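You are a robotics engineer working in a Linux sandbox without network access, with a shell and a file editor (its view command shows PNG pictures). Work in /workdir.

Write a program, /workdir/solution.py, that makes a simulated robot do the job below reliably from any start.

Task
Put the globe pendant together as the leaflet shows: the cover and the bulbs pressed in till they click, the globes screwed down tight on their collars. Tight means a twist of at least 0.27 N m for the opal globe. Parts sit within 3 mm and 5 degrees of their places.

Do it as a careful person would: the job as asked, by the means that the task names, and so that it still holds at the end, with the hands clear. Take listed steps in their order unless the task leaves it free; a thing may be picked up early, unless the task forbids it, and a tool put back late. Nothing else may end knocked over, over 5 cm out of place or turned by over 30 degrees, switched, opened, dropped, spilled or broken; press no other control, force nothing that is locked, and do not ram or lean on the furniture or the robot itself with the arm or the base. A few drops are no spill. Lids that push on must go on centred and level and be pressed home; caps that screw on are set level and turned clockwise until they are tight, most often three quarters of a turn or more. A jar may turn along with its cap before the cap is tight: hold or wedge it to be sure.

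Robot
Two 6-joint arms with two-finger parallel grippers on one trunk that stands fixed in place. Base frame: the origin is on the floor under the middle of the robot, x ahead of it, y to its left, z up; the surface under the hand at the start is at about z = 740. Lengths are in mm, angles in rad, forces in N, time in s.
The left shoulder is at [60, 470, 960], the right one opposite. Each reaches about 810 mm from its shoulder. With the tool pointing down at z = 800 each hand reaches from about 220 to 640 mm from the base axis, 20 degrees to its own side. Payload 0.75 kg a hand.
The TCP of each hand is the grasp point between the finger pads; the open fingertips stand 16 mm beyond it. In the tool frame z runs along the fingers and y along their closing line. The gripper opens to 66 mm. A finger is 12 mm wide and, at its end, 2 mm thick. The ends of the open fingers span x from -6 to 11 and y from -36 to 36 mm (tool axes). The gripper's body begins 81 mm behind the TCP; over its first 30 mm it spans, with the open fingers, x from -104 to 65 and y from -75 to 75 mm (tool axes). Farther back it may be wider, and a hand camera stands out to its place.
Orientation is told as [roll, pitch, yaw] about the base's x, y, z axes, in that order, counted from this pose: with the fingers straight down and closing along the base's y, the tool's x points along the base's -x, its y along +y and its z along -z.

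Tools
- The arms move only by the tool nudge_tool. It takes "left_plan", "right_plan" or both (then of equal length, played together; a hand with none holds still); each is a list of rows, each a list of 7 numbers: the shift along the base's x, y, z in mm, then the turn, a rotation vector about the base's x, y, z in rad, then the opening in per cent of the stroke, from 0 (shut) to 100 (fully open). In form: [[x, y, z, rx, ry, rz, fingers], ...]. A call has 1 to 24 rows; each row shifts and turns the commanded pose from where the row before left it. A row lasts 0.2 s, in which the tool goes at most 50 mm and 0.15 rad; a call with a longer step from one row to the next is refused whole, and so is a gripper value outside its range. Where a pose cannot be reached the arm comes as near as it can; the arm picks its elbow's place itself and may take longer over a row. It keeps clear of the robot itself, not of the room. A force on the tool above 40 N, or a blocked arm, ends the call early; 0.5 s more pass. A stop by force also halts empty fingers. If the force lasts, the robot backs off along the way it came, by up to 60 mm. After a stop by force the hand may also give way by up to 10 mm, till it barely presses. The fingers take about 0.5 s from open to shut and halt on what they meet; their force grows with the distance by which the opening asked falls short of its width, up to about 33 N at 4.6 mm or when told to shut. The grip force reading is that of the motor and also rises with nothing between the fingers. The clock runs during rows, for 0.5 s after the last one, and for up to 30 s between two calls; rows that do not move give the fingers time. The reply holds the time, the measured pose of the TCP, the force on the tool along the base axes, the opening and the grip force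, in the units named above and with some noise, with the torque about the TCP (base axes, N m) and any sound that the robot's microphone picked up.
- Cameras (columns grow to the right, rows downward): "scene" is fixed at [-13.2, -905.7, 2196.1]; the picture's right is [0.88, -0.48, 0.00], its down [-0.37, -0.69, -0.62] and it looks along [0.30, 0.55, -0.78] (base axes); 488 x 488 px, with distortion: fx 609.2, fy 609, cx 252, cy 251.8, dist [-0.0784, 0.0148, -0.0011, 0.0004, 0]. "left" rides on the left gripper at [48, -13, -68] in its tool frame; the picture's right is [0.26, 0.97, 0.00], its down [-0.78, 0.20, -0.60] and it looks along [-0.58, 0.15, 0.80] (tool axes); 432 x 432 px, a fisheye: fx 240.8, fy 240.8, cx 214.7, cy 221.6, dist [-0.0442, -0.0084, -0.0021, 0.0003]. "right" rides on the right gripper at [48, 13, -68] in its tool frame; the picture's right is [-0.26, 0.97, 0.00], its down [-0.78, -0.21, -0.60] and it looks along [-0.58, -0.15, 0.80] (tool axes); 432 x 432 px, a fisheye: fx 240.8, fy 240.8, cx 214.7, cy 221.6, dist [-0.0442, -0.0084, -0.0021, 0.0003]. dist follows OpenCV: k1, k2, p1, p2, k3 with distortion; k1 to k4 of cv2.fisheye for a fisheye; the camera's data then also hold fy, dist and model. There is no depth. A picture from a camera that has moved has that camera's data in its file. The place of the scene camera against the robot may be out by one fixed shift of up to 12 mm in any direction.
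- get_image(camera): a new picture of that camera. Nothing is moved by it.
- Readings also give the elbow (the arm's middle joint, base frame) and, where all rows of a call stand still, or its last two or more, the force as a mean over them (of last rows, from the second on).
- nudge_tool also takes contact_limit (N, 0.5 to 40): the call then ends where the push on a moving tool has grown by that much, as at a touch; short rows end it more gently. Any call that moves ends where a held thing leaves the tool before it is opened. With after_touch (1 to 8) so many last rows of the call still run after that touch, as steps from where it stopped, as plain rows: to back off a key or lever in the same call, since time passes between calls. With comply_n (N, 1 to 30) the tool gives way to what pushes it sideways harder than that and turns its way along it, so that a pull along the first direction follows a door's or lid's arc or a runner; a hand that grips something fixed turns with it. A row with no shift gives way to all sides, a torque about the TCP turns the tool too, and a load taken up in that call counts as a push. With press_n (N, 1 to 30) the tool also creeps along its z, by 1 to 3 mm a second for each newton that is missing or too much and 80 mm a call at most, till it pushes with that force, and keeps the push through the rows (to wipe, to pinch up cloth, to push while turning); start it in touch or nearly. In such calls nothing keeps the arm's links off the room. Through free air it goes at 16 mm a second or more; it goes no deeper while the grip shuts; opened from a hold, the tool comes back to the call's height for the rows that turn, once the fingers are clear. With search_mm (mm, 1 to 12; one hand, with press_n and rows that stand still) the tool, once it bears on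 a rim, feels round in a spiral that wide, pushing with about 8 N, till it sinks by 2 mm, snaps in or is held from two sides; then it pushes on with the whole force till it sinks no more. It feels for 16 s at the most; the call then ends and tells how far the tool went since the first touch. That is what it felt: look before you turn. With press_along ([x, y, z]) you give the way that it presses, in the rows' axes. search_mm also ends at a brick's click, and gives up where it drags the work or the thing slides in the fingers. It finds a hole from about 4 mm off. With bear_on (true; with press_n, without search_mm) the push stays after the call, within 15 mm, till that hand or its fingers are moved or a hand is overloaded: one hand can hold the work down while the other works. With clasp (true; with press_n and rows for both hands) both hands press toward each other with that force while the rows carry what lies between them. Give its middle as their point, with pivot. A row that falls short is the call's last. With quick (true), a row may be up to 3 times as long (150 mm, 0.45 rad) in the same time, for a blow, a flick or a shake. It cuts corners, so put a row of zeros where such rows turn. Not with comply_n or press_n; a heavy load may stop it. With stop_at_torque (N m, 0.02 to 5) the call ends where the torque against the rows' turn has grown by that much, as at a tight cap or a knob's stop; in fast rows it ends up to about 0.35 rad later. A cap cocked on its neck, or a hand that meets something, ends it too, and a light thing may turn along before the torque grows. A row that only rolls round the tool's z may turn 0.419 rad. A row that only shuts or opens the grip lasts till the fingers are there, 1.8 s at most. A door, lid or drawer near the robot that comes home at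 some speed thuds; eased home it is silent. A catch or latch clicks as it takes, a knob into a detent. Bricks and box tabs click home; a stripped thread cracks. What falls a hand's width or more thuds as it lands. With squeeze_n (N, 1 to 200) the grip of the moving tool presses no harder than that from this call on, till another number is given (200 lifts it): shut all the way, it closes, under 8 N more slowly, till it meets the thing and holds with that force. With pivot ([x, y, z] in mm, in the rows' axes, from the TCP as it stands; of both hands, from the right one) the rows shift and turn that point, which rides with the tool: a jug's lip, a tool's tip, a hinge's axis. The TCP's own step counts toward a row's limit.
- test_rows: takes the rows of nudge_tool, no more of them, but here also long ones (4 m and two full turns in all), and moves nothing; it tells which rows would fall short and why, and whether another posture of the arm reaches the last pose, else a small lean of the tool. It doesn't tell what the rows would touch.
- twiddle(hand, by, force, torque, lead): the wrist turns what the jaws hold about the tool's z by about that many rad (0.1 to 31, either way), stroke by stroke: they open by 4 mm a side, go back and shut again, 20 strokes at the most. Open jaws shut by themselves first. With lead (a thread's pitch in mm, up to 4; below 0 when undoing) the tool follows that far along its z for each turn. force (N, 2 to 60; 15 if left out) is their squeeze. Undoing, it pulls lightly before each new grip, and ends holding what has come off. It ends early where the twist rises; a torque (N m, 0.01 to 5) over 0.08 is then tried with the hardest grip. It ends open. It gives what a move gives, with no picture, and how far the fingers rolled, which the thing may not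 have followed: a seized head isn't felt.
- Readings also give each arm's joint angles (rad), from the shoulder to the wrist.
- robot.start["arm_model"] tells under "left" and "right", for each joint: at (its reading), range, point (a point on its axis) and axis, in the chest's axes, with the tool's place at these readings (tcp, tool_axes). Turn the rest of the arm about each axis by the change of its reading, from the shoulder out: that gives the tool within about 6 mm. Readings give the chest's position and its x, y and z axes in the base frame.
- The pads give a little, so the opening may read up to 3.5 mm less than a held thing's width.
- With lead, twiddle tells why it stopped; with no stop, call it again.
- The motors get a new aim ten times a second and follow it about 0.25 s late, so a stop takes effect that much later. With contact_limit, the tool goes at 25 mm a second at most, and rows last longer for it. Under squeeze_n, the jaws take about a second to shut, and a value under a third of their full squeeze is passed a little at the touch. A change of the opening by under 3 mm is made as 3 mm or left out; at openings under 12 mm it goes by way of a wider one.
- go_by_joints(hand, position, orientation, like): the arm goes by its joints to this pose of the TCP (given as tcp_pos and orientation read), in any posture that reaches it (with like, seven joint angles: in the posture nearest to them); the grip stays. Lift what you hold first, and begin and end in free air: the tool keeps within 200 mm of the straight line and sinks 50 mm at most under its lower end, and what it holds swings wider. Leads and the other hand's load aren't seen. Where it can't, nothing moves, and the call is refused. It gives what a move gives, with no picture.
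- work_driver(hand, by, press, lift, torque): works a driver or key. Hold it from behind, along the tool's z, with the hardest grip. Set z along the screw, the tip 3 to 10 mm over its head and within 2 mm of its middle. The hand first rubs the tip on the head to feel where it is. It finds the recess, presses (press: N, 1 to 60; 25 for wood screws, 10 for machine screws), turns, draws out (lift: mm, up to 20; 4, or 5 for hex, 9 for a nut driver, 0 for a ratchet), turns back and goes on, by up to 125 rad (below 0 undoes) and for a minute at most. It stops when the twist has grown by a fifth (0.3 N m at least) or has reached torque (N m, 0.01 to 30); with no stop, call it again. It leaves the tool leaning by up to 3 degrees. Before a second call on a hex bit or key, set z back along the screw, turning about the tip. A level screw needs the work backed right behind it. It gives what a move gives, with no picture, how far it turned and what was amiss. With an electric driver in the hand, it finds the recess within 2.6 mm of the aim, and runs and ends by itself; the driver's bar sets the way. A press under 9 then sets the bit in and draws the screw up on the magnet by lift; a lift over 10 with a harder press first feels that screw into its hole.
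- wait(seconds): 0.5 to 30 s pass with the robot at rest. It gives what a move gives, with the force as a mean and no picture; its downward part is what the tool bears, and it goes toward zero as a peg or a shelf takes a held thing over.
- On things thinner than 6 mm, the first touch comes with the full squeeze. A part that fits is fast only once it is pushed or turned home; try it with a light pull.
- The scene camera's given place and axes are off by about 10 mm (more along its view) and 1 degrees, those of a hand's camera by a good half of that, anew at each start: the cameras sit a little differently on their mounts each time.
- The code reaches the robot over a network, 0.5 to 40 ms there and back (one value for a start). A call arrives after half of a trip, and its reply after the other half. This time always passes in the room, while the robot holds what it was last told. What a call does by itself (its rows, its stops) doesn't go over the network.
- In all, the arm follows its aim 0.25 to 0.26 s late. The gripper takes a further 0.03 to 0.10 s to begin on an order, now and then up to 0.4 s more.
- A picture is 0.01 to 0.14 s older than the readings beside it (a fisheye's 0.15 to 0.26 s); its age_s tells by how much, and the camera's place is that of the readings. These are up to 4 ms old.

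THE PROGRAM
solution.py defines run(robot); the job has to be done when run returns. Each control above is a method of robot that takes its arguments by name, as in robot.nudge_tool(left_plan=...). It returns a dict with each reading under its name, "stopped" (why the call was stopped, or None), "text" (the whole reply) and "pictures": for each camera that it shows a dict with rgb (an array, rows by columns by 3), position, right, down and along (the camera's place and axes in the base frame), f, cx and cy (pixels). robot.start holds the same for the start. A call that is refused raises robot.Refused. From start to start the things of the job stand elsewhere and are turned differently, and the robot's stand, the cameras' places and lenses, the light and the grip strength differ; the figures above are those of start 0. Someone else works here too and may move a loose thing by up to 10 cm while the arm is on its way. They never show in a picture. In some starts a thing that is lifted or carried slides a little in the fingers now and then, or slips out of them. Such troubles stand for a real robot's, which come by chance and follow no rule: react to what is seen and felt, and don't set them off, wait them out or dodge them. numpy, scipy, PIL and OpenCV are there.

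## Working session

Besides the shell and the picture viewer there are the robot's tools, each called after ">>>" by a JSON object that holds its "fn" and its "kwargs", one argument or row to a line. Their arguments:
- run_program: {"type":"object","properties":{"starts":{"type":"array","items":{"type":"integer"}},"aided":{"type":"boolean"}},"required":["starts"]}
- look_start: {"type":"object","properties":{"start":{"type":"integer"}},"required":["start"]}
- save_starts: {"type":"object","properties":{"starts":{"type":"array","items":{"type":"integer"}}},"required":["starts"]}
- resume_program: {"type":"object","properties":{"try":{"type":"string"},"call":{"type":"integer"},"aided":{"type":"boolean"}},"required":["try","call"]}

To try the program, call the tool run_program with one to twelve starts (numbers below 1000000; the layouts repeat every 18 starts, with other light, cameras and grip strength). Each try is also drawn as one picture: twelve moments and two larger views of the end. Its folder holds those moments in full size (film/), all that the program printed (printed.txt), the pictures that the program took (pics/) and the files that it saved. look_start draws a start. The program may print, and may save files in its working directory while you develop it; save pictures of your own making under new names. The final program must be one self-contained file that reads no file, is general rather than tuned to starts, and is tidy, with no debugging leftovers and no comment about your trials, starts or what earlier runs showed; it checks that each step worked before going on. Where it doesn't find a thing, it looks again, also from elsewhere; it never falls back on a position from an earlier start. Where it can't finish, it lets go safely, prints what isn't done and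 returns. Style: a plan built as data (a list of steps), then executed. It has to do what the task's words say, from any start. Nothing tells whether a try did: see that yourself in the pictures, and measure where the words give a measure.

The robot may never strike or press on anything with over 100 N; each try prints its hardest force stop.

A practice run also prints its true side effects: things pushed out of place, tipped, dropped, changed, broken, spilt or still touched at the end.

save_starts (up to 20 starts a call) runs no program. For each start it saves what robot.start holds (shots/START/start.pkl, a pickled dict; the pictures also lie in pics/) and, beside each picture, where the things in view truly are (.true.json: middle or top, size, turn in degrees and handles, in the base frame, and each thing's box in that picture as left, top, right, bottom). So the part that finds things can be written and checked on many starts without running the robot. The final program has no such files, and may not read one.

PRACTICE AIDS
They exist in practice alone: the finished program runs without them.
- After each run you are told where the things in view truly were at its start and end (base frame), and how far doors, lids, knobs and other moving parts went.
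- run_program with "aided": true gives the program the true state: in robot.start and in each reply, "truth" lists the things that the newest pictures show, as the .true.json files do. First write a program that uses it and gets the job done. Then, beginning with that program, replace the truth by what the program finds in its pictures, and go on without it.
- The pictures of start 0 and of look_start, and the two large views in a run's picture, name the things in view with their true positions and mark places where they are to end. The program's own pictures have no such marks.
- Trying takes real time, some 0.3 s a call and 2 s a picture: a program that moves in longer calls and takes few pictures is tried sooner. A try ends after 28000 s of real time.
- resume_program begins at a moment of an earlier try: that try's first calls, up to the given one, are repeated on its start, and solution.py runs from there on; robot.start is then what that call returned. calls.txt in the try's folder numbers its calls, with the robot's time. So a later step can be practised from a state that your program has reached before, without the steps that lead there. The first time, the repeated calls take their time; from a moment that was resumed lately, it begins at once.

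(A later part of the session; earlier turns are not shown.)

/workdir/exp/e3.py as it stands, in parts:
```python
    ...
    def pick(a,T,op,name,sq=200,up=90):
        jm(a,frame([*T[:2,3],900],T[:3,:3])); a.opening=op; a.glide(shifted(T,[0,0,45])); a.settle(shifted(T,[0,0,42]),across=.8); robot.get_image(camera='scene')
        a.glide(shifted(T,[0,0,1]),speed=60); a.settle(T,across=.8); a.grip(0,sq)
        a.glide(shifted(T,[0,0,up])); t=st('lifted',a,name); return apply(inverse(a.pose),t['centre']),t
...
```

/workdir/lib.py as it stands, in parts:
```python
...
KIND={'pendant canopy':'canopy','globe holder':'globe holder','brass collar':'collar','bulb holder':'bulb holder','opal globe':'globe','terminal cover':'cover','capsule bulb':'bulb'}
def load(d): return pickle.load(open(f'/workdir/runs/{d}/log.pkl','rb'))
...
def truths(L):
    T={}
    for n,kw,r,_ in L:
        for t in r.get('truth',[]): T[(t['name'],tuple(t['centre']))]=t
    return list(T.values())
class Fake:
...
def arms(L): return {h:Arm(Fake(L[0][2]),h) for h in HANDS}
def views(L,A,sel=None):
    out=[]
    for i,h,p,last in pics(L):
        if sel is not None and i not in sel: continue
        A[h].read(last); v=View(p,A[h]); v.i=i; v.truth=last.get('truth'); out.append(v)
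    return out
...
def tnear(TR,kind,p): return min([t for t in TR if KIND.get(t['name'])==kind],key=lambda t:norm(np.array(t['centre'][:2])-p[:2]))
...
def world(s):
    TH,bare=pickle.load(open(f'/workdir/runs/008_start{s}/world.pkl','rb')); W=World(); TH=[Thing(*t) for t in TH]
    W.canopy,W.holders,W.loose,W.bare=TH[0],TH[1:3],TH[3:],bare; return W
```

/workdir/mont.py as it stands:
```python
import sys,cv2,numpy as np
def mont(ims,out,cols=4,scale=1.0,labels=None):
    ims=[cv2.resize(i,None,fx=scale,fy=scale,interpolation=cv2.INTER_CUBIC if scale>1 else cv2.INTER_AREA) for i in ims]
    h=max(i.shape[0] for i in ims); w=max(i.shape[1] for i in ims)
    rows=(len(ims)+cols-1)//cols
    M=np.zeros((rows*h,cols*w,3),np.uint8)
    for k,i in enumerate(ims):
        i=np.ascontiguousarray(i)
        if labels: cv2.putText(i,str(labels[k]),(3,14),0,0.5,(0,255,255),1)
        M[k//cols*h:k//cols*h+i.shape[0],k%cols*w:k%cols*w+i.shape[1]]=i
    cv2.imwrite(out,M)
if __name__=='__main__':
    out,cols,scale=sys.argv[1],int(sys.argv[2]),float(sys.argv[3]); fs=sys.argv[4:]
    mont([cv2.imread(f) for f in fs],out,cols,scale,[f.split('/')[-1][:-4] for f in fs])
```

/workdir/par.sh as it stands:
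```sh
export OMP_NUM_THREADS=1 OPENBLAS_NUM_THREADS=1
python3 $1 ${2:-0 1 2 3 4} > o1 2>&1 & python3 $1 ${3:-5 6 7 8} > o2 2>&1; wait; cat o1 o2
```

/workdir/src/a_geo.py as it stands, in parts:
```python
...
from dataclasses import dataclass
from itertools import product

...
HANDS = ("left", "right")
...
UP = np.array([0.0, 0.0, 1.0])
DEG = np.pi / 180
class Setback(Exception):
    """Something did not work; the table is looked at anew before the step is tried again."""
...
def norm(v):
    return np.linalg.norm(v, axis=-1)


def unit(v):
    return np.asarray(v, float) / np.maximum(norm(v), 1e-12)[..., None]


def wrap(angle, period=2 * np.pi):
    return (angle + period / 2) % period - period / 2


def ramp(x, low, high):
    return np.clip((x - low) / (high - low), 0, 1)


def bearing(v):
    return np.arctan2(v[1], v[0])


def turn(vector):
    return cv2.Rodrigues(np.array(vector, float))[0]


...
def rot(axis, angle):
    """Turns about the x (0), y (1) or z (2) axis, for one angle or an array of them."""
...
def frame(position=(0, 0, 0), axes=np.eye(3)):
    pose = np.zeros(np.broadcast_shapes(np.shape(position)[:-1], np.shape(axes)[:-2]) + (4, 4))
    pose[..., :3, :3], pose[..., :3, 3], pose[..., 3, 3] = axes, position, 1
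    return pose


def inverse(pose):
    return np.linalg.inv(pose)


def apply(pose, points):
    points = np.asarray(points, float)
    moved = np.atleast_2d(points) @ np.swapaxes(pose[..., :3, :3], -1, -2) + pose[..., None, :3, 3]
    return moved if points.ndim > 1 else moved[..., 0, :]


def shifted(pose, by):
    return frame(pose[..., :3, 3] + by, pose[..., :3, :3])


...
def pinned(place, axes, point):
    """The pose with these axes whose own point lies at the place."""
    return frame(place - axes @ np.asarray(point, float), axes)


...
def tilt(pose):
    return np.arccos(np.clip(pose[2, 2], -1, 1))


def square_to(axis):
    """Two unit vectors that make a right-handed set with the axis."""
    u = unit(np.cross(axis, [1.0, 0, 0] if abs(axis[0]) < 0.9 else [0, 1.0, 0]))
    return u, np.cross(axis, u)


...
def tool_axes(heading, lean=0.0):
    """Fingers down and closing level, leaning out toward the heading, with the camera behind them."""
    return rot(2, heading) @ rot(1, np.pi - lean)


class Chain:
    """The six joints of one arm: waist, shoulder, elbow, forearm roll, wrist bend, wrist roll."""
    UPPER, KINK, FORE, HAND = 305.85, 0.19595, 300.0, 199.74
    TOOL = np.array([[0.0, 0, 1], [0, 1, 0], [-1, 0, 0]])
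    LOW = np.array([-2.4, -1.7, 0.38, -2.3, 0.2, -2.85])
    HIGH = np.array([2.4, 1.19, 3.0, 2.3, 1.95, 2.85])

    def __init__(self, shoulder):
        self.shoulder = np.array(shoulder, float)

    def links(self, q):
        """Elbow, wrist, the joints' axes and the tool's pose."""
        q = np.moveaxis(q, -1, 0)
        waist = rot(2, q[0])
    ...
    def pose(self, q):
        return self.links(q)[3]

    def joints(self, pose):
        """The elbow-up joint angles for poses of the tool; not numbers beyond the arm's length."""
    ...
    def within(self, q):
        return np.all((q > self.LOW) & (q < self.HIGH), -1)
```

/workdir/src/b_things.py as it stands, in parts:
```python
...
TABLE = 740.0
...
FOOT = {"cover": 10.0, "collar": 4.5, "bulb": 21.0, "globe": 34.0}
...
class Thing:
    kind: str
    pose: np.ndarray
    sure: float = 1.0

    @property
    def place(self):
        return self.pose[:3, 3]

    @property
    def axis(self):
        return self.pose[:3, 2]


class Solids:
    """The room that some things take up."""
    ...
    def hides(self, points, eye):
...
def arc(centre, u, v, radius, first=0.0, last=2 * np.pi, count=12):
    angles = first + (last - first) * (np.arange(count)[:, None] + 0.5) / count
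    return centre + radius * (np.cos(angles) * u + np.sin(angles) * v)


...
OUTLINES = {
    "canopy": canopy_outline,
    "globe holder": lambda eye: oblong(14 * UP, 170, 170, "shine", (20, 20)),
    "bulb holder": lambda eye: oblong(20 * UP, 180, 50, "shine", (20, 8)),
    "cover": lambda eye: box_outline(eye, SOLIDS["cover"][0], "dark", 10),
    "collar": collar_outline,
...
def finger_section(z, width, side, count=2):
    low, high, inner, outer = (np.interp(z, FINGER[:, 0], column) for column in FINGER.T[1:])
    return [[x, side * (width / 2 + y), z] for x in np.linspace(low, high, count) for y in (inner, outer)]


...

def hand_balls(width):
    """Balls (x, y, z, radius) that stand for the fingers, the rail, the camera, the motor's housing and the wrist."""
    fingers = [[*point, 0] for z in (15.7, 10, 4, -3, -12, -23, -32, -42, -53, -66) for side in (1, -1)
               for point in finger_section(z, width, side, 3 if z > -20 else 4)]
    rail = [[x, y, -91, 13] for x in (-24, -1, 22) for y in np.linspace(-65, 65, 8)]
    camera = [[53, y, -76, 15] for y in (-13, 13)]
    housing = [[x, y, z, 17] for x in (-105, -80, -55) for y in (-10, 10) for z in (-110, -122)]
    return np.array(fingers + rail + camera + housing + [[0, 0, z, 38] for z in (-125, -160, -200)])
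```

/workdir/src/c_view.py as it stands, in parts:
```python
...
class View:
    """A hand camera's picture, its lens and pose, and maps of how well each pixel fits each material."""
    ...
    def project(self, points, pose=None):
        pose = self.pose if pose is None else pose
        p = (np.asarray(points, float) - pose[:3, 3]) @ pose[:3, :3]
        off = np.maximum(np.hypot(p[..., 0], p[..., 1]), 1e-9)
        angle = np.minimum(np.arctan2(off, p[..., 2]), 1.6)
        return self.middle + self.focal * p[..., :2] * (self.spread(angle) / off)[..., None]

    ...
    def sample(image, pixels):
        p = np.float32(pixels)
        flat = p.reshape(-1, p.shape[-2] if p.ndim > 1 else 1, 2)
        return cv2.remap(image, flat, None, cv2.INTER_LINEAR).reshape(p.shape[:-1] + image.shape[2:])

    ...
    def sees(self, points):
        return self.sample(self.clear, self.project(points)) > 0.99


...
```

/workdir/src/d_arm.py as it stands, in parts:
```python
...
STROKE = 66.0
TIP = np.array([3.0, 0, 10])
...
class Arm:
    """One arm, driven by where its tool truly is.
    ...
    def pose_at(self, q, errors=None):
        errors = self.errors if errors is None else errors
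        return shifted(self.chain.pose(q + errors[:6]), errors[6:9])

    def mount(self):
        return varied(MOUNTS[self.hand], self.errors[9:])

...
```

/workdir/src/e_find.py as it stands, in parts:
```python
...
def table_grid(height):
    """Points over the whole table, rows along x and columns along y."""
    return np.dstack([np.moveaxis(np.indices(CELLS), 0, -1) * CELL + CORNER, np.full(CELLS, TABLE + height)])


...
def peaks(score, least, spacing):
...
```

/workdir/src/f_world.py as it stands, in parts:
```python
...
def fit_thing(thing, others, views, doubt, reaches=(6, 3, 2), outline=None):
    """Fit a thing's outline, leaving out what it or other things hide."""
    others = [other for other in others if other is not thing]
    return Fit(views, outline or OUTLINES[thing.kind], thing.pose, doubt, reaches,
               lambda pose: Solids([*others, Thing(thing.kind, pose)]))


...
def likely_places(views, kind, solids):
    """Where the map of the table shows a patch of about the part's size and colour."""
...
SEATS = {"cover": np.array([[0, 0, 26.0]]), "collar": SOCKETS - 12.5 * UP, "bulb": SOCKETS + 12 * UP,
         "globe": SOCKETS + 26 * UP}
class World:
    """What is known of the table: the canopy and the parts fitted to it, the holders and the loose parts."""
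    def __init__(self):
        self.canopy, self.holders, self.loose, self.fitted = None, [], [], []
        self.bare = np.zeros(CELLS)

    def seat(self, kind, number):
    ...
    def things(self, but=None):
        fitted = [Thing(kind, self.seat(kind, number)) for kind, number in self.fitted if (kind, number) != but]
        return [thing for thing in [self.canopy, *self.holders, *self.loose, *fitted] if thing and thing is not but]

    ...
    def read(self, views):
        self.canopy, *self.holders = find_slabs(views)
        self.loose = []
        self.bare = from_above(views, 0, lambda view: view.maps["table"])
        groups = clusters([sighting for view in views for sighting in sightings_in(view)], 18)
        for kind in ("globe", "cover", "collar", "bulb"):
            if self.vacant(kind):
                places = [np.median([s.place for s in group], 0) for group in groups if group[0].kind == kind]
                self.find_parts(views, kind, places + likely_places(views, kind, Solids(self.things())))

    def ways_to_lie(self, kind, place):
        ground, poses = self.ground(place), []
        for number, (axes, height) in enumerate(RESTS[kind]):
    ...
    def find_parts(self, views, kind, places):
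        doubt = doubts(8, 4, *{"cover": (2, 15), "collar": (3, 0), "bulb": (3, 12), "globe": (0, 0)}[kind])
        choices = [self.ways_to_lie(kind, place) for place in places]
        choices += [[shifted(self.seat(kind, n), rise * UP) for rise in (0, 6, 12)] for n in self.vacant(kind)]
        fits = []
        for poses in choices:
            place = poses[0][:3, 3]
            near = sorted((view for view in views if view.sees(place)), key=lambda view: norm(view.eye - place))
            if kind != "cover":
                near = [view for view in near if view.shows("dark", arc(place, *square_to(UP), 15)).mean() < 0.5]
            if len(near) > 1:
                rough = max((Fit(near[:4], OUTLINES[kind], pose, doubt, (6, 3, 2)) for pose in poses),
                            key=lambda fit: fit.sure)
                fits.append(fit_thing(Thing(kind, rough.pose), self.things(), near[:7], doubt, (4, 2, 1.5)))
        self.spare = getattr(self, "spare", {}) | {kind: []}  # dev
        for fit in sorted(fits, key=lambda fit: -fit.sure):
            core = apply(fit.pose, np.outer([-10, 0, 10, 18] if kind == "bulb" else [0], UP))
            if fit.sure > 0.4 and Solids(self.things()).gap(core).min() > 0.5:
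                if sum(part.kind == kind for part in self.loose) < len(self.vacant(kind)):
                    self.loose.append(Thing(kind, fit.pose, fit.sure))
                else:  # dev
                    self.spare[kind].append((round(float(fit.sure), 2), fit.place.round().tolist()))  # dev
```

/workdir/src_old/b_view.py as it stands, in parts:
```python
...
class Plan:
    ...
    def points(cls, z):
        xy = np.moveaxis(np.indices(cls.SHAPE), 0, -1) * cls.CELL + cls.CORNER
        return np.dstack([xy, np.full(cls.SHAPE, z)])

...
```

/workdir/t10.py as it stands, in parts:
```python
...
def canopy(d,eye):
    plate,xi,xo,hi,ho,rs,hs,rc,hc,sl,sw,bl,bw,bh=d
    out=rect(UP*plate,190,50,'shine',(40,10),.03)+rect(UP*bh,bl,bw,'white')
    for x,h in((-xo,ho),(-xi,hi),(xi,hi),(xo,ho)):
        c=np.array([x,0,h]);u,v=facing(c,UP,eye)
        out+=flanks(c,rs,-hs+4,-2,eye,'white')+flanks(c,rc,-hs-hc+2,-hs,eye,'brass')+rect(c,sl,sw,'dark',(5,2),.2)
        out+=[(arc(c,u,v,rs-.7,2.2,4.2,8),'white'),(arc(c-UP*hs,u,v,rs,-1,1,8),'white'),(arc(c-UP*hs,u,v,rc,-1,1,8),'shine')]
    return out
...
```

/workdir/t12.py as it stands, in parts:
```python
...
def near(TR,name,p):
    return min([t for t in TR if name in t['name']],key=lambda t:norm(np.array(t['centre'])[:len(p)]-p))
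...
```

```bash
cd /workdir && cat > t2.py <<'E'
from lib import *
L=load('003_start4'); A=arms(L)
for a,e in zip(A.values(),pickle.load(open('runs/008_start4/err.pkl','rb'))): a.errors=e
V=views(L,A); W=world(4); TR=truths(L); ims=[];lab=[]
for t in W.loose:
    if t.kind=='bulb':
        for v in V:
            d=v.eye-t.place
            if v.sees(t.place) and norm(d)<230:
                r=int(240*34/norm(d)); ims.append(cv2.resize(cv2.getRectSubPix(v.rgb[...,::-1].copy(),(2*r,2*r),tuple(map(float,v.project(t.place)))),(300,300),interpolation=cv2.INTER_CUBIC)[::-1,::-1])
                lab.append(f"{v.i} d{norm(d):.0f} el{np.arcsin(unit(d)[2])/DEG:.0f} rel{wrap(tnear(TR,'bulb',t.place)['yaw']-bearing(d)/DEG,180):.0f}")
im=cv2.imread('runs/006_start1/pics/026_right.png')[110:250,125:265]; ims.append(cv2.resize(im,(300,300),interpolation=cv2.INTER_CUBIC)[::-1,::-1]); lab.append('hand')
mont(ims,'v/a.png',6,labels=lab)
E
python3 t2.py
```

```text
Traceback (most recent call last):
  File "/workdir/t2.py", line 2, in <module>
    L=load('003_start4'); A=arms(L)
                            ~~~~^^^
  File "/workdir/lib.py", line 23, in arms
    def arms(L): return {h:Arm(Fake(L[0][2]),h) for h in HANDS}
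                           ~~~^^^^^^^^^^^^^^^^^
  File "/workdir/src/d_arm.py", line 21, in __init__
    self.chain = Chain(np.add(robot.start["chest position"], robot.start["arm_model"][hand]["point"][1]))
                              ~~~~~~~~~~~^^^^^^^^^^^^^^^^^^
KeyError: 'chest position'
```

View /workdir/v/a.png

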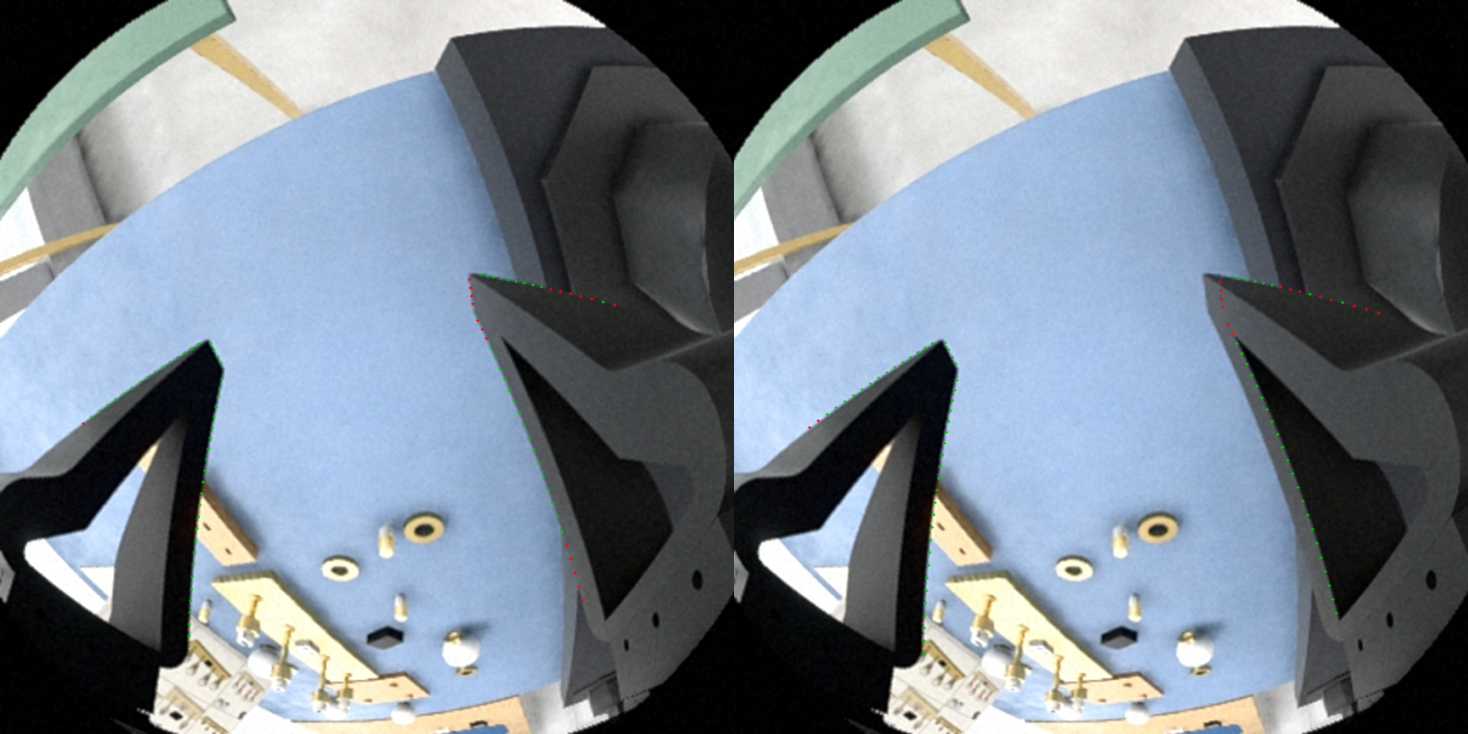

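```bash
cd /workdir && python3 - <<'E'
p='src/f_world.py'; s=open(p).read()
s=s.replace("        self.bare = np.zeros(CELLS)\n","        self.bare, self.usable = np.zeros(CELLS), np.zeros(CELLS)\n")
s=s.replace('''likely_places(views, kind, Solids(self.things())))
''','''likely_places(views, kind, Solids(self.things())))
        explained = np.array([Solids(self.things()).gap(rows) < 25 for rows in np.split(table_grid(10), 10)])
        self.usable = CELL * cv2.distanceTransform(np.uint8((self.bare > 0.5) | np.vstack(explained)), cv2.DIST_L2, 5)
''')
s=s.replace('''                fits.append(fit_thing(Thing(kind, rough.pose), self.things(), near[:7], doubt, (4, 2, 1.5)))
''','''                fit = fit_thing(Thing(kind, rough.pose), self.things(), near[:7], doubt, (4, 2, 1.5))
                around = (arc(fit.place, *square_to(UP), 55)[:, :2] - CORNER) / CELL
                fit.sure *= 0.7 + 0.3 * ramp(View.sample(self.bare, around[:, ::-1]).mean(), 0.1, 0.35)
                fits.append(fit)
''')
open(p,'w').write(s)
p='src/b_things.py'; s=open(p).read()
s=s.replace("    sure: float = 1.0\n","    sure: float = 1.0\n    inspected: bool = False\n")
s+='''

def part_balls(kind):
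    """Balls that stand for a carried part."""
    return np.array({
        "cover": [[x, y, z, 5] for x, y, z in product((-19, -6, 6, 19), (-14, 0, 14), (-5, 5))],
        "collar": [[*point, 4.5] for radius in (6, 16.5) for point in arc(0, *square_to(UP), radius)],
        "bulb": [[0, 0, z, 7.5] for z in (-13.5, -4.5, 4.5, 13.5)],
        "globe": [[0, 0, 0, 30], [0, 0, -21, 13]]}[kind], float)
'''
open(p,'w').write(s)
E
cat > src/g_plan.py <<'E'
# ---------------------------------------------------------------------------------------------- planning moves

# place: where the part is held. points: where in the tool that place may lie. lean: how the tool best leans when
# fitting it. rise: how far over its seat it hangs clear of it.
Hold = namedtuple("Hold", "place points lean rise")
HOLDS = {"cover": Hold(2 * UP, [TIP], 45 * DEG, 14), "collar": Hold(0 * UP, [(4, 0, 12)], 15 * DEG, 17),
         "bulb": Hold(9 * UP, [TIP], 25 * DEG, 9), "globe": Hold(0 * UP, [(2, 0, 4), (3, 0, 11)], 40 * DEG, 41)}
Visit = namedtuple("Visit", "cost pose opening way_out")
Move = namedtuple("Move", "cost arm part pick put goal")
HEADINGS = np.arange(0, 360, 10) * DEG
LEAST_GAP = 2.5


def lean_of(pose):
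    return np.arctan2(-pose[..., 2, 0], -pose[..., 2, 2])


def awkwardness(arm, q):
    """How badly a posture suits fine work; infinite where the arm cannot take it."""
    cost = (4 * ramp(q[..., 2], 0.9, 0.38) ** 2 + 3 * ramp(q[..., 4], 0.6, 0.2) + ramp(q[..., 4], 1.6, 2.0)
            + 0.4 * np.abs(q[..., 3]) + 0.2 * np.abs(q[..., 5]) + ramp(q[..., 1], 1.1, 1.2))
    return np.where(arm.chain.within(q), cost, np.inf)


class Room:
    """How much room an arm, and what it holds, has among the things on the table."""

    def __init__(self, arm, things):
        self.arm, self.solids = arm, Solids(things)

    def gap(self, centres, radii):
        return (np.minimum(self.solids.gap(centres), centres[..., 2] - TABLE) - radii).min(-1)

    def hand_gap(self, q, width):
        balls = hand_balls(round(width))
        elbow, wrist, _, tool = self.arm.chain.links(q + self.arm.errors[:6])
        centres = np.concatenate([apply(tool, balls[:, :3]), np.linspace(wrist, elbow, 8, axis=-2)[..., 1:5, :]], -2)
        centres[..., :len(balls), 2] += 7 * (balls[:, 2] > 3)  # the fingertips may come close to what is under them
        return self.gap(centres + self.arm.errors[6:9], np.r_[balls[:, 3], [35] * 4])

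    def held_gap(self, q, held):
        balls = part_balls(held.kind)
        return self.gap(apply(self.arm.pose_at(q) @ held.pose, balls[:, :3]), balls[:, 3])

    def visit(self, pose, width, held=None, rise=0.0):
        """The best way to and from a pose: straight up a little, then off at a slant. None if there is no room."""
        q = self.arm.joints(pose)
        if not self.arm.chain.within(q):
            return None
        upward = unit(UP - pose[2, 1] * pose[:3, 1])
        above = shifted(pose, (rise + 12) * upward)
        climb = self.arm.joints(np.linspace(pose, above, 3))
        if not self.arm.chain.within(climb).all():
            return None
        closed = self.hand_gap(climb, width).min()
        if closed < LEAST_GAP:
            return None
        for opening in np.minimum(width + np.array([16, 11, 7]), STROKE):
            least = min(closed, self.hand_gap(climb, opening).min())
            if least > (opening - width) / 2:
                break
        visits = []
        for slant in (0, 0.5, -0.5, 1.0, -1.0) if least > LEAST_GAP else ():
            end = shifted(above, 65 * turn(slant * pose[:3, 1]) @ upward)
            path = self.arm.joints(np.linspace(above, end, 6))
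            if self.arm.chain.within(path).all():
                gaps = self.hand_gap(path, opening)
                if held:
                    gaps = np.minimum(gaps, self.held_gap(path, held) + 4)
                gap = min(least, (gaps - np.linspace(0, 5, 6)).min())
                if gap > LEAST_GAP:
                    cost = awkwardness(self.arm, q) + 5 * ramp(gap, 9, 2) ** 2 + ramp(gaps[-1], 25, 0)
                    visits.append(Visit(cost, pose, opening, [above, end]))
                    if gap == least and gaps[-1] > 25:
                        break
        return min(visits, key=lambda visit: visit.cost, default=None)

    def route(self, goal, width, held=None):
        """Joint angles from here to the goal, with the arm raised on the way as much as it must be."""
        start, best = self.arm.q, (-np.inf, None)
        for lift, fold in [(0, 0), *product((0.1, 0.2, 0.32, 0.45, 0.6), (0, 0.6, 1.1))]:
            raised = np.clip(np.array([start, goal]) + lift * np.array([0, -1, fold, 0, 0, 0]), Chain.LOW, Chain.HIGH)
            path = np.vstack([np.linspace(a, b, int(np.abs(b - a).max() / 0.03) + 2)[1:]
                              for a, b in zip([start, *raised], [*raised, goal])])
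            gaps = self.hand_gap(path, width)
            if held:
                gaps = np.minimum(gaps, self.held_gap(path, held))
            places = self.arm.pose_at(path)[:, :3, 3]
            wanted = np.minimum(28, np.minimum(*(gaps[k] - 3 + 0.25 * norm(places - places[k]) for k in (0, -1))))
            best = max(best, ((gaps - wanted).min(), path), key=lambda pair: pair[0])
            if best[0] >= 0:
                break
        if best[0] < -15:
            raise Setback(f"the {self.arm.hand} arm has no clear way")
        return best[1]


def grips_on(part):
    """Poses of the tool that hold a part, each with the width that it spans and a cost of its own."""
    if part.kind == "cover":
        lines = [(side * part.pose[:3, k], width, 0) for k, width in enumerate((46, 36)) for side in (1, -1)
                 if abs(part.pose[2, k]) < 0.5]
    else:
        width = {"collar": 42, "bulb": 15, "globe": 60}[part.kind]
        level = [rot(2, heading)[1] for heading in HEADINGS]
        lines = [(way, width, 0) for way in level if part.kind == "globe" or abs(way @ part.axis) < 0.06]
        if tilt(part.pose) > 3 * DEG:
            lines += [(side * turn(roll * part.axis) @ unit(np.cross(UP, part.axis)), width, 8 * abs(roll))
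                      for side, roll in product((1, -1), (0, 0.3, -0.3))]
    hold, balls = HOLDS[part.kind], part_balls(part.kind)
    floor = (apply(part.pose, balls[:, :3])[:, 2] - balls[:, 3]).min() + 1.5
    grips = []
    for (way, width, cost), (rank, point) in product(lines, enumerate(hold.points)):
        down = unit(way[2] * way - UP)
        axes = np.column_stack([np.cross(way, down), way, down]) @ rot(1, np.arange(-60, 51, 5) * DEG)
        poses = pinned(apply(part.pose, hold.place), axes, point)
        tips = apply(poses, [p for side in (1, -1) for p in finger_section(15.7, width + 10, side)])
        poses[:, 2, 3] += np.maximum(floor - tips[..., 2].min(1), 0)
        grips += [(pose, width, cost + 2 * rank + 0.5 * abs(lean_of(pose))) for pose in poses]
    return grips


def plan_move(arms, world, part, goals, surcharges, fitting):
    """The easiest way to carry a part to one of the goals with one grip, or None."""
    grips, best = grips_on(part), None
    if not grips or not len(goals):
        return None
    picks, widths, costs = (np.array(column) for column in zip(*grips))
    puts = np.array(goals) @ inverse(part.pose) @ picks[:, None]
    extra = np.array(surcharges) + np.where(np.abs(puts[..., 2, 1]) < 0.33, 6 * np.abs(puts[..., 2, 1]), np.inf)
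    if fitting:
        extra += np.where(lean_of(puts) > -0.2, 3 * np.abs(lean_of(puts) - HOLDS[part.kind].lean), np.inf)
    else:
        extra += np.abs(lean_of(puts) - HOLDS[part.kind].lean)
    for arm in arms:
        room, visits = Room(arm, world.things(part)), {}

        def visit(pose, k, rise):
            key = np.round(pose * [30, 30, 30, 0.5]).astype(int).tobytes()
            if key not in visits:
                visits[key] = room.visit(pose, widths[k], Thing(part.kind, inverse(picks[k]) @ part.pose), rise)
            return visits[key]

        least = (costs + awkwardness(arm, arm.joints(picks)))[:, None] + extra + awkwardness(arm, arm.joints(puts))
        for k, g in zip(*np.unravel_index(np.argsort(least, axis=None), least.shape)):
            if least[k, g] >= (best.cost - 0.3 if best else np.inf) or len(visits) > (300 if best else 1200):
                break
            if (pick := visit(picks[k], k, 0)) and (put := visit(puts[k, g], k, fitting * HOLDS[part.kind].rise)):
                cost = costs[k] + extra[k, g] + pick.cost + put.cost
                if not best or cost < best.cost:
                    best = Move(cost, arm, part, pick, put, goals[g])
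    return best


def plan_fitting(arms, world, part, seat):
    spins = (0, np.pi) if part.kind in ("cover", "bulb") else HEADINGS - bearing(seat[:, 0])
    return plan_move(arms, world, part, seat @ frame(axes=rot(2, spins)), np.zeros(len(spins)), True)


def free_places(arms, world, part):
    """Bare places on the table, best those with room round them where both arms reach; and their costs."""
    grid, usable = table_grid(10)[::4, ::4], world.usable[::4, ::4]
    gap = np.minimum(Solids(world.things(part)).gap(grid, 100), usable)
    reach = np.max([norm((grid - arm.chain.shoulder)[..., :2]) for arm in arms], 0)
    cost = 4 * ramp(gap, 90, 35) ** 2 + np.maximum(reach - 540, 0) / 40 + np.abs(grid[..., 0] - 330) / 100
    cells = peaks(np.where(gap > 38, -cost, -99), -50, 5)[:6]
    return [(grid[cell] - 10 * UP, cost[cell]) for cell in cells]


def plan_parking(arms, world, part, upright=True):
    """Set a part on a free place: upright and best turned as its seat is, or else lying with its top outward."""
    wanted = 0 if upright else 80 * DEG if part.kind == "globe" else 90 * DEG
    axes = turn((wanted - tilt(part.pose)) * unit(np.cross(UP, part.axis))) @ part.pose[:3, :3]
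    balls = part_balls(part.kind)
    height = (balls[:, 3] - balls[:, :3] @ axes[2]).max()
    if not upright:
        off = np.abs(wrap(HEADINGS + bearing(axes[:, 2]))) / 3
    elif part.kind in ("cover", "bulb"):
        off = np.abs(wrap(HEADINGS + bearing(axes[:, 0]) - bearing(world.canopy.pose[:, 0]), np.pi))
    else:
        off = 0 * HEADINGS
    pairs = list(product(free_places(arms, world, part), zip(HEADINGS, 3 * ramp(off, 0.15, 0.8))))
    return plan_move(arms, world, part,
                     [frame(place + height * UP, rot(2, spin) @ axes) for (place, _), (spin, _) in pairs],
                     [first + second for (_, first), (_, second) in pairs], False)


def plan_vantage(arms, world, place, distance, lean, shunned=()):
    """An arm and a visit from which its camera sees a place past the fingertips, from another side than before."""
    headings, leans, distances = np.reshape(
        np.meshgrid(HEADINGS, np.arange(-10, 61, 10) * DEG, distance + np.array([0, 30, 70])), (3, -1))
    axes = tool_axes(headings, leans)
    poses = frame(place + 5 * axes[..., 0] - distances[:, None] * axes[..., 2], axes)
    extra = 6 * np.abs(leans - lean) + (distances - distance) / 30
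    for eye in shunned:
        extra += 4 * ramp(np.abs(wrap(headings - bearing(place - eye))), 60 * DEG, 0)
    others = Solids([thing for thing in world.things() if norm(thing.place - place) > 3])
    best = (np.inf, None, None)
    for arm in arms:
        room, least = Room(arm, world.things()), extra + awkwardness(arm, arm.joints(poses))
        for k in np.argsort(least):
            if least[k] >= best[0]:
                break
            if room.hand_gap(arm.joints(poses[k]), STROKE) > 12 and (visit := room.visit(poses[k], STROKE)):
                hidden = others.hides(place + np.outer([-17, -8, 0, 10], UP), (poses[k] @ arm.mount())[:3, 3])
                best = min(best, (visit.cost + extra[k] + 3 * hidden.sum(), arm, visit), key=lambda b: b[0])
    return best[1:]


def plan_strokes(arms, world, number):
    """The arm, lean and first and last heading with which the fingers can turn a globe farthest in one go."""
    centre, best = world.seat("globe", number)[:3, 3] + 2 * UP, (0, None)
    for arm, lean in product(arms, np.arange(0, 66, 5) * DEG):
        room = Room(arm, world.things(("globe", number)))
        headings = bearing(centre - arm.chain.shoulder) + np.arange(140, -141, -4) * DEG
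        q = arm.joints(pinned(centre, tool_axes(headings, lean), HOLDS["globe"].points[0]))
        fine = arm.chain.within(q) & (q[:, 2] > 0.52) & (q[:, 4] > 0.3)
        if fine.any():
            fine[fine] = room.hand_gap(q[fine], STROKE) > 7
        ends = np.flatnonzero(np.diff(np.r_[0, fine, 0]))
        for first, last in zip(headings[ends[::2]], headings[ends[1::2] - 1]):
            if first - last > best[0]:
                ways = [room.visit(pinned(centre, tool_axes(heading, lean), HOLDS["globe"].points[0]), 60)
                        for heading in (first, (first + last) / 2)]
                if any(ways):
                    best = (first - last, (arm, lean, first, last, ways[0] or ways[1]))
    return best[1] if best[0] > 15 * DEG else None
E
python3 - <<'E'
p='/workdir/src/b_things.py'; s=open(p).read()
s=s.replace("def hand_balls","@cache\ndef hand_balls").replace("def part_balls","@cache\ndef part_balls")
open(p,'w').write(s)
p='/workdir/src/a_geo.py'; s=open(p).read()
s=s.replace("from itertools","from functools import cache\nfrom itertools")
open(p,'w').write(s)
E
cat > tp.py <<'E'
from lib import *
TT=pickle.load(open('truth.pkl','rb')); st=pickle.load(open('shots/0/start.pkl','rb'))
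def tw(s):
    W=World(); rng=np.random.default_rng(s)
    for t in TT[s]:
        k=KIND.get(t['name']); p=np.array(t['centre']); R=rot(2,t['yaw']*DEG)
        if not k: continue
        if k in('collar','globe'): R=np.eye(3)
        if t['tilt']>3: R=rot(2,rng.uniform(0,7))@rot(0,t['tilt']*DEG)@rot(2,rng.uniform(0,7))
        if k=='globe': p=p+2*R[:,2]
        if k=='collar': p[2]+=.5
        if k in FOOT: W.loose.append(Thing(k,frame(p,R)))
        elif k=='canopy': W.canopy=Thing(k,frame([*p[:2],740],R))
        else: W.holders.append(Thing(k,frame([*p[:2],740],R)))
    g=table_grid(0); W.usable=np.minimum(g[...,0]-170,600-abs(g[...,1])); return W
def d(m): return f'{m.arm.hand[0]}{lean_of(m.pick.pose)/DEG:.0f}/{m.cost:.1f}'
def go(W,m):
    a=m.arm; R=Room(a,W.things(m.part))
    try:
        a.q=a.joints(frame([300,a.side*420,965],tool_axes(0))); a.q=R.route(a.joints(m.pick.way_out[-1]),66)[-1]
        R.route(a.joints(m.put.way_out[-1]),40,Thing(m.part.kind,inverse(m.pick.pose)@m.part.pose))
    except Setback: return '!ROUTE'
    return ''
if __name__=='__main__':
 for s in map(int,sys.argv[1:]):
    W=tw(s); AR=[Arm(Fake(st),h) for h in HANDS]; t0=time.time(); o=f'{s}:'
    for k in FOOT:
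        o+=f' |{k[:2]}'
        for n in range(len(SEATS[k])):
            seat=W.seat(k,n)
            for it in range(5):
                parts=sorted([t for t in W.loose if t.kind==k],key=lambda t:-t.place[1]*np.sign(seat[1,3]))
                ms=[m for t in parts if (m:=plan_fitting(AR,W,t,seat))]
                if ms:
                    m=min(ms,key=lambda m:max(m.cost,5)); o+=' '+d(m)+go(W,m); W.loose.remove(m.part); W.fitted.append((k,n)); break
                opts=[(t,True,'S') for t in parts]+[(t,False,'L') for t in parts if tilt(t.pose)>.5]+[(u,True,'B') for t in parts for u in sorted(W.loose,key=lambda u:norm(u.place-t.place))[1:] if norm(u.place-t.place)<130]
                for t,up,tag in opts:
                    if m:=plan_parking(AR,W,t,up): o+=f' [{tag}{d(m)}{go(W,m)}]'; t.pose=m.goal; break
                else: o+=' FAIL'; break
            if k=='globe':
                p=plan_strokes(AR,W,n); o+=f'({p[1]/DEG:.0f}:{(p[2]-p[3])/DEG:.0f})' if p else '(NONE)'
    print(o,'t%.0f'%(time.time()-t0),flush=True)
E
sh par.sh tp.py "0 1 2 3 4 5 6 7 8" "9 10 11 12 13 14 15 16 17"
```

```text
0: |co [Sr50/7.3] l50/4.8 |co l15/0.7 r15/0.2 l20/1.0 FAIL |bu l-40/3.4 r25/0.9 r45/4.5 r25/0.8 |gl l-40/1.5(0:280) r35/1.2(0:280) l25/1.1(40:128) l-20/1.9(45:128) t2
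1: |co [Sl10/1.5] [Sl-0/1.4] [Sl-0/1.4] [Sl-0/1.4] [Sl-0/1.4] |co l15/0.7 r15/0.7 r45/3.9 FAIL |bu l25/0.7 r25/0.7 r50/3.4 FAIL |gl l30/1.4(20:152) r25/4.3(35:160) l35/1.0(45:112) FAIL(45:112) t3
2: |co l50/7.7 |co l15/0.8 r15/0.4 l15/1.0 r30/1.7 |bu l25/0.6 r25/1.1 [Sr5/0.6] l20/0.7 r35/1.5 |gl l30/1.5(20:160) r30/0.8(25:152) l35/1.3(40:136) l40/1.1(45:88) t2
3: |co l50/5.3 |co r25/0.9 l15/0.6 l20/1.1 l10/0.4 |bu r25/0.9 l15/0.8 r55/4.0 [Sr5/0.8] l25/0.7 |gl l40/1.4(35:112) l25/1.7(0:280) l35/1.2(45:128) l30/1.4(0:280) t2
4: |co [Sr-0/2.0] r50/5.8 |co l15/0.6 r15/0.8 l35/1.9 r15/4.9 |bu r50/4.0 r25/2.3 r40/2.1 r25/0.8 |gl l30/1.4(40:144) r20/1.3(25:152) l40/1.1(50:84) [Sl15/0.6] r35/1.3(40:128) t2
5: |co r50/7.3 |co l10/3.7 r10/0.4 l25/1.3 FAIL |bu l20/0.7 r5/3.5 r30/1.3 r25/0.9 |gl l30/1.6(10:168) r-25/1.6(0:280) l35/1.2(45:120) r25/1.2(10:168) t3
6: |co [Sr-0/2.5] r55/7.6 |co l25/1.4 r15/0.8 l40/2.6 r25/1.4 |bu l50/5.4 r25/0.9 r45/3.0 r-40/6.7 |gl l35/1.4(45:112) r40/2.3(20:160) l45/1.5(50:72) [Ll-35/1.5] r-10/2.8(45:120) t2
7: |co [Sr25/2.5] [Sl5/2.0] [Sl5/2.0] [Sl5/2.0] [Sl5/2.0] |co l15/0.7 r15/0.2 r30/1.8 FAIL |bu l25/0.8 r25/0.9 r30/1.2 r10/1.1 |gl l40/1.6(0:280) r20/1.2(0:280) l35/1.3(45:128) l45/2.4(20:168) t2
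8: |co l50/6.1 |co l5/0.6 r15/0.2 [Br-0/0.7] r50/4.2 [Br15/1.7] r25/1.1 |bu l25/0.9 r25/0.3 l20/0.6 [Lr-0/0.7] l-35/8.3 |gl l25/1.6(0:280) l50/3.5(0:280) l20/1.3(20:160) FAIL(45:120) t10
9: |co FAIL |co l35/3.2 r20/1.1 l5/0.6 l15/0.7 |bu [Sr10/0.6] l20/0.8 r25/0.9 [Sr-0/0.8] l20/0.7 r40/1.9 |gl l10/1.7(0:280) l35/1.4(40:128) l40/2.5(0:280) l35/1.2(30:128) t5
10: |co [Sr-10/3.8] r50/4.9 |co l30/1.6 r15/0.6 l25/1.2 FAIL |bu r45/3.3 r25/0.9 r-35/3.8 r25/0.9 |gl l30/1.6(10:168) r25/2.3(0:280) l35/1.3(45:120) l-40/2.9(10:168) t5
11: |co l50/5.3 |co l15/0.8 r30/1.5 l15/0.6 l25/1.4 |bu l25/0.9 r30/1.7 l50/5.9 r45/2.6 |gl l20/1.3(0:280) r35/1.3(40:96) l30/1.4(5:176) l40/1.2(30:72) t2
12: |co [Sr-5/1.6] l50/5.2 |co l20/1.1 r15/2.9 l30/1.8 [Bl10/1.1] r20/0.9 |bu l40/2.8 r25/0.9 r50/3.4 r25/0.8 |gl l35/1.4(40:112) r15/1.5(0:280) l40/1.1(45:96) r35/1.2(40:120) t3
13: |co l50/6.2 |co l20/0.5 r15/0.7 [Bl-0/0.8] l15/0.8 FAIL |bu [Sr20/2.5] l25/0.9 r25/0.9 r50/3.6 FAIL |gl l20/1.2(0:280) r20/1.4(5:168) l30/1.5(35:160) l40/1.1(45:120) t3
14: |co r50/7.0 |co l35/2.1 r15/0.2 r35/2.1 r20/0.5 |bu l35/2.0 r25/0.9 r35/1.8 r25/1.5 |gl l40/1.0(45:80) r20/1.2(20:160) l55/4.3(50:88) [Sl5/0.7] r35/1.2(45:136) t2
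15: |co [Sr-0/1.3] r50/5.9 |co l35/2.1 r25/1.5 r35/2.1 r15/0.6 |bu r45/3.6 r25/0.9 r35/1.5 r25/0.9 |gl l-20/2.6(45:80) r40/1.8(20:160) l55/4.3(45:88) [Sl40/2.3] r35/1.2(40:136) t2
16: |co [Bl35/2.5] FAIL |co l15/0.7 r5/0.6 l15/0.2 r15/0.5 |bu [Sr15/1.1] l20/0.6 r25/0.9 r45/3.4 r25/0.7 |gl l20/1.3(0:280) r25/1.6(0:280) l30/1.5(35:160) l40/1.0(40:152) t3
17: |co r50/5.2 |co l10/0.4 r15/1.5 l25/1.3 r15/0.6 |bu r45/2.8 r25/1.0 r30/1.3 r25/1.0 |gl l25/1.6(0:280) [Sl15/0.8] r20/1.4(0:280) l35/1.3(45:120) l50/2.9(0:280) t3
```

```bash
cd /workdir && cat > t2.py <<'E'
from tp import *
np.set_printoptions(precision=2)
for s in map(int,sys.argv[1:]):
    W=tw(s); AR=[Arm(Fake(st),h) for h in HANDS]; L=list(W.loose)
    for t in L+[Thing('cover',W.seat('cover',0))]:
        W.loose=[t]
        loc=apply(inverse(W.canopy.pose),t.place)
        if t in L and t.place[0]<W.canopy.place[0]: continue
        o=[]
        for hi,lo in((1.19,.38),(1.215,.25)):
            Chain.HIGH[1]=hi; Chain.LOW[2]=lo; best=(-99,)
            G=grips_on(t); P=np.array([g[0] for g in G]); n=0
            for a in AR:
                q=a.joints(P); ok=np.flatnonzero(a.chain.within(q)); R=Room(a,W.things(t)); n+=len(ok)
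                for k in ok:
                    g=R.hand_gap(q[k],min(G[k][1]+9,66))
                    if g>best[0]: best=(round(float(g),1),a.hand[0],round(lean_of(P[k])/DEG),round(np.arctan2(-P[k][0,1],P[k][1,1])/DEG),bool(R.visit(P[k],G[k][1],Thing(t.kind,inverse(P[k])@t.pose),0 if t in L else 14)))
            o.append((n,)+best)
        if o[0][1]<6 or not o[0][-1]: print(s,t.kind,'' if t in L else 'SEAT',t.place[:2].round(),loc[:2].round(),*o)
E
sh par.sh t2.py "0 1 2 3 4 5 6 7 8" "9 10 11 12 13 14 15 16 17"
```

```text
0 collar  [642.  98.] [-95.  92.] (57, -4.7, 'l', 40, -50, False) (67, -2.5, 'l', 35, -60, False)
1 collar  [689. 128.] [-128.  119.] (23, 0.2, 'l', 45, -30, False) (27, 6.5, 'l', 40, -30, True)
1 bulb  [ 675. -132.] [132. 105.] (54, 0.7, 'r', 35, 40, False) (57, 1.1, 'r', -40, -120, False)
1 globe  [671.  35.] [-35. 101.] (0, -99) (2, -16.3, 'l', 55, -40, False)
1 cover SEAT [570.   0.] [0. 0.] (0, -99) (0, -99)
5 collar  [625. -26.] [-24. 105.] (17, -12.5, 'r', 55, 60, False) (24, -3.9, 'r', 50, 60, False)
7 collar  [615.  43.] [-80. 102.] (43, 4.5, 'l', 40, -60, True) (51, 4.5, 'l', 40, -60, True)
9 cover  [623.  66.] [50. 99.] (11, -8.8, 'l', 35, -24, False) (11, -8.8, 'l', 35, -24, False)
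10 collar  [616. -65.] [15. 96.] (66, -2.0, 'r', 30, 40, False) (72, 1.7, 'r', 30, 50, False)
13 collar  [628.  57.] [-18. 100.] (39, -1.2, 'l', 40, -50, False) (45, -1.2, 'l', 40, -50, False)
16 cover  [604. -15.] [ 22. 104.] (8, -5.0, 'r', 50, 62, False) (11, -5.0, 'r', 50, 62, False)
```

```bash
cd /workdir && cat > t2.py <<'E'
from tp import *
Chain.HIGH[1]=1.21; Chain.LOW[2]=.3
def pc(AR,W,t,rise=0):
    G=grips_on(t); P=np.array([g[0] for g in G]); best=99
    for a in AR:
        c=awkwardness(a,a.joints(P))+[g[2] for g in G]; R=Room(a,W.things(t))
        for k in np.argsort(c):
            if c[k]>=best: break
            v=R.visit(P[k],G[k][1],Thing(t.kind,inverse(P[k])@t.pose),rise)
            if v: best=min(best,v.cost+G[k][2])
    return best
for s in map(int,sys.argv[1:]):
    W=tw(s); AR=[Arm(Fake(st),h) for h in HANDS]; L=list(W.loose); C=W.canopy.pose.copy(); W.loose=[]; o=f'{s} x{C[0,3]:.0f}'
    for dx in (0,30,60,90,120):
        W.canopy.pose=shifted(C,[-dx,0,0]); W.fitted=[]
        S=Solids([W.canopy]); n=sum((S.gap(apply(t.pose,part_balls(t.kind)[:,:3]))-part_balls(t.kind)[:,3]).min()<12 for t in L)
        hg=min(S.gap(apply(h.pose,np.vstack([c for c,_ in OUTLINES[h.kind](0)]))).min() for h in W.holders)
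        o+=f" |{dx}: n{n}{'H' if hg<5 else ''} S{pc(AR,W,Thing('cover',W.seat('cover',0)),14):.0f}"
        for k in FOOT:
            W.fitted+=[(k,n) for n in range(len(SEATS[k])-1)]
            for t in L:
                if t.kind==k and t.place[0]>C[0,3] and (c:=pc(AR,W,t))>4: o+=f' {k[:3]}{c:.0f}'
    print(o)
E
sh par.sh t2.py "0 1 2 3 4 5 6 7 8" "9 10 11 12 13 14 15 16 17"; grep -v "^ " runs/006_start13/printed.txt | head -24 | cut -c1-120
```

```text
0 x545 |0: n0 S4 col99 |30: n0 S4 |60: n0 S4 |90: n2 S4 |120: n3 S4
1 x570 |0: n0 S99 col99 bul99 glo99 |30: n0 S4 glo99 |60: n2 S4 glo99 |90: n2 S4 glo99 |120: n3 S4 glo99
2 x562 |0: n0 S5 |30: n0 S4 |60: n0 S4 |90: n3 S4 |120: n3 S4
3 x549 |0: n0 S4 |30: n2 S4 |60: n2 S4 |90: n3 S4 |120: n5 S4
4 x577 |0: n0 S4 |30: n0 S4 |60: n1 S4 |90: n3 S4 |120: n3 S4
5 x520 |0: n0 S4 col99 |30: n1 S4 |60: n2 S4 |90: n5 S4 |120: n7 S4
6 x600 |0: n0 S5 |30: n0 S4 |60: n0 S4 |90: n1 S4 |120: n2 S4
7 x514 |0: n0 S4 col99 |30: n1 S4 |60: n1 S4 |90: n2 S4 |120: n2 S4
8 x523 |0: n0 S4 glo99 |30: n1 S4 |60: n2 S4 |90: n2 S4 |120: n3 S4
9 x522 |0: n0 S4 cov99 |30: n1 S4 |60: n1 S4 |90: n2 S4 |120: n2 S4
10 x520 |0: n0 S4 col99 |30: n2 S4 |60: n3 S4 |90: n3 S4 |120: n3 S4
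11 x562 |0: n0 S4 |30: n1 S4 |60: n1 S4 |90: n3 S4 |120: n3 S4
12 x572 |0: n0 S4 |30: n0 S4 |60: n2 S4 |90: n3 S4 |120: n4 S4
13 x528 |0: n0 S4 col99 |30: n0 S4 |60: n1 S4 |90: n1 S4 |120: n1 S4
14 x610 |0: n0 S4 |30: n1 S4 |60: n2 S4 |90: n2 S4 |120: n2H S4
15 x608 |0: n0 S4 |30: n0 S4 |60: n1 S4 |90: n1 S4 |120: n2 S4
16 x501 |0: n0 S4 cov99 glo99 |30: n1 S4 |60: n1 S4 |90: n1 S4 |120: n2 S4
17 x514 |0: n0 S4 |30: n1 S4 |60: n1 S4 |90: n3 S4 |120: n3 S4
grip z 775.0 w 21.2 F [-7.9 -7.5  5.5] M [0.29, -0.12, 0.36] obj [ 0.  0. 63.] -90.0 0 
1 [-14.9   0.2  -0.9] [13.8  3.1  0. ] [519.0, 40.0, 803.0] 
2 [-26.4   2.4  -0.8] [13.5  4.2  0.3] [513.0, 42.0, 803.0] 
3 [-38.7   4.1  -1. ] [12.2  3.6 -0.8] [506.0, 43.0, 803.0] 
4 [-48.9   5.3  -1.1] [13.2  3.4  0. ] [500.0, 44.0, 803.0] 
5 [-60.2   6.7  -0.9] [12.8  5.   0.5] [493.0, 45.0, 803.0] 
6 [-71.7   7.9  -0.9] [12.1  4.5 -2.2] [487.0, 45.0, 803.0] 
7 [-82.8   9.   -0.9] [11.7  7.7 -0.5] [480.0, 46.0, 803.0] 
8 [-94.3  10.2  -1.9] [10.7  5.6  0.8] [474.0, 46.0, 803.0] 
Traceback (most recent call last):
<run_path>.Setback: the right arm was stopped: stopped in row 4 (right hand): the held thing left the tool; the commande

real 20 s, cpu 0 s, 16 calls, 2 pics (3 s)
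```

```bash
cd /workdir && sed -i 's/LOW = np.array(\[-2.4, -1.7, 0.38,/LOW = np.array([-2.4, -1.7, 0.3,/; s/HIGH = np.array(\[2.4, 1.19,/HIGH = np.array([2.4, 1.205,/' src/a_geo.py && cat > t2.py <<'E'
from tp import *
W=tw(1); AR=[Arm(Fake(st),h) for h in HANDS]; t=[t for t in W.loose if t.kind=='globe' and abs(t.place[1]-35)<2][0]; W.loose=[t]; C=W.canopy.pose.copy(); a=AR[0]
for dx in (0,42):
  W.canopy.pose=shifted(C,[-dx,0,0]); R=Room(a,W.things(t))
  for pt in ([2,0,4],[3,0,11],[6,0,12]):
   for roll in (0,.3,-.3,.6,-.6,np.pi):
    o=[]
    for le in range(40,80,4):
        for hd in range(-60,-10,5):
            P=pinned(t.place,tool_axes(hd*DEG,le*DEG)@rot(2,roll),pt); q=a.joints(P); q[5]*=.89 if roll>3 else 1
            if a.chain.within(q): o.append((round(float(R.hand_gap(q,66)),1),le,hd,q[1:3].round(2).tolist(),bool(R.visit(P,60,Thing('globe',inverse(P)@t.pose)))))
    if o: print(dx,pt,round(roll,1),len(o),max(o))
E
python3 t2.py
```

```text
0 [3, 0, 11] 0.3 1 (-18.5, 64, -45, [1.2, 0.86], False)
0 [3, 0, 11] 0.6 1 (-12.9, 56, -40, [1.2, 0.77], False)
0 [3, 0, 11] 3.1 1 (-20.2, 56, -30, [1.2, 0.79], False)
0 [6, 0, 12] 0 5 (-15.4, 64, -45, [1.2, 0.86], False)
0 [6, 0, 12] 0.3 4 (-13.3, 56, -40, [1.2, 0.76], False)
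0 [6, 0, 12] -0.3 6 (-13.9, 60, -45, [1.2, 0.8], False)
0 [6, 0, 12] 0.6 2 (-15.4, 56, -40, [1.2, 0.77], False)
0 [6, 0, 12] -0.6 5 (-12.1, 56, -40, [1.2, 0.76], False)
0 [6, 0, 12] 3.1 4 (-12.4, 52, -35, [1.2, 0.75], False)
42 [3, 0, 11] 0.3 1 (-6.1, 64, -45, [1.2, 0.86], False)
42 [3, 0, 11] 0.6 1 (7.7, 56, -40, [1.2, 0.77], False)
42 [3, 0, 11] 3.1 1 (-19.8, 56, -30, [1.2, 0.79], False)
42 [6, 0, 12] 0 5 (7.6, 60, -45, [1.2, 0.81], False)
42 [6, 0, 12] 0.3 4 (7.9, 56, -40, [1.2, 0.76], False)
42 [6, 0, 12] -0.3 6 (15.3, 56, -40, [1.2, 0.76], True)
42 [6, 0, 12] 0.6 2 (7.1, 56, -40, [1.2, 0.77], False)
42 [6, 0, 12] -0.6 5 (14.8, 56, -40, [1.2, 0.76], True)
42 [6, 0, 12] 3.1 4 (-9.2, 52, -35, [1.2, 0.75], False)
```

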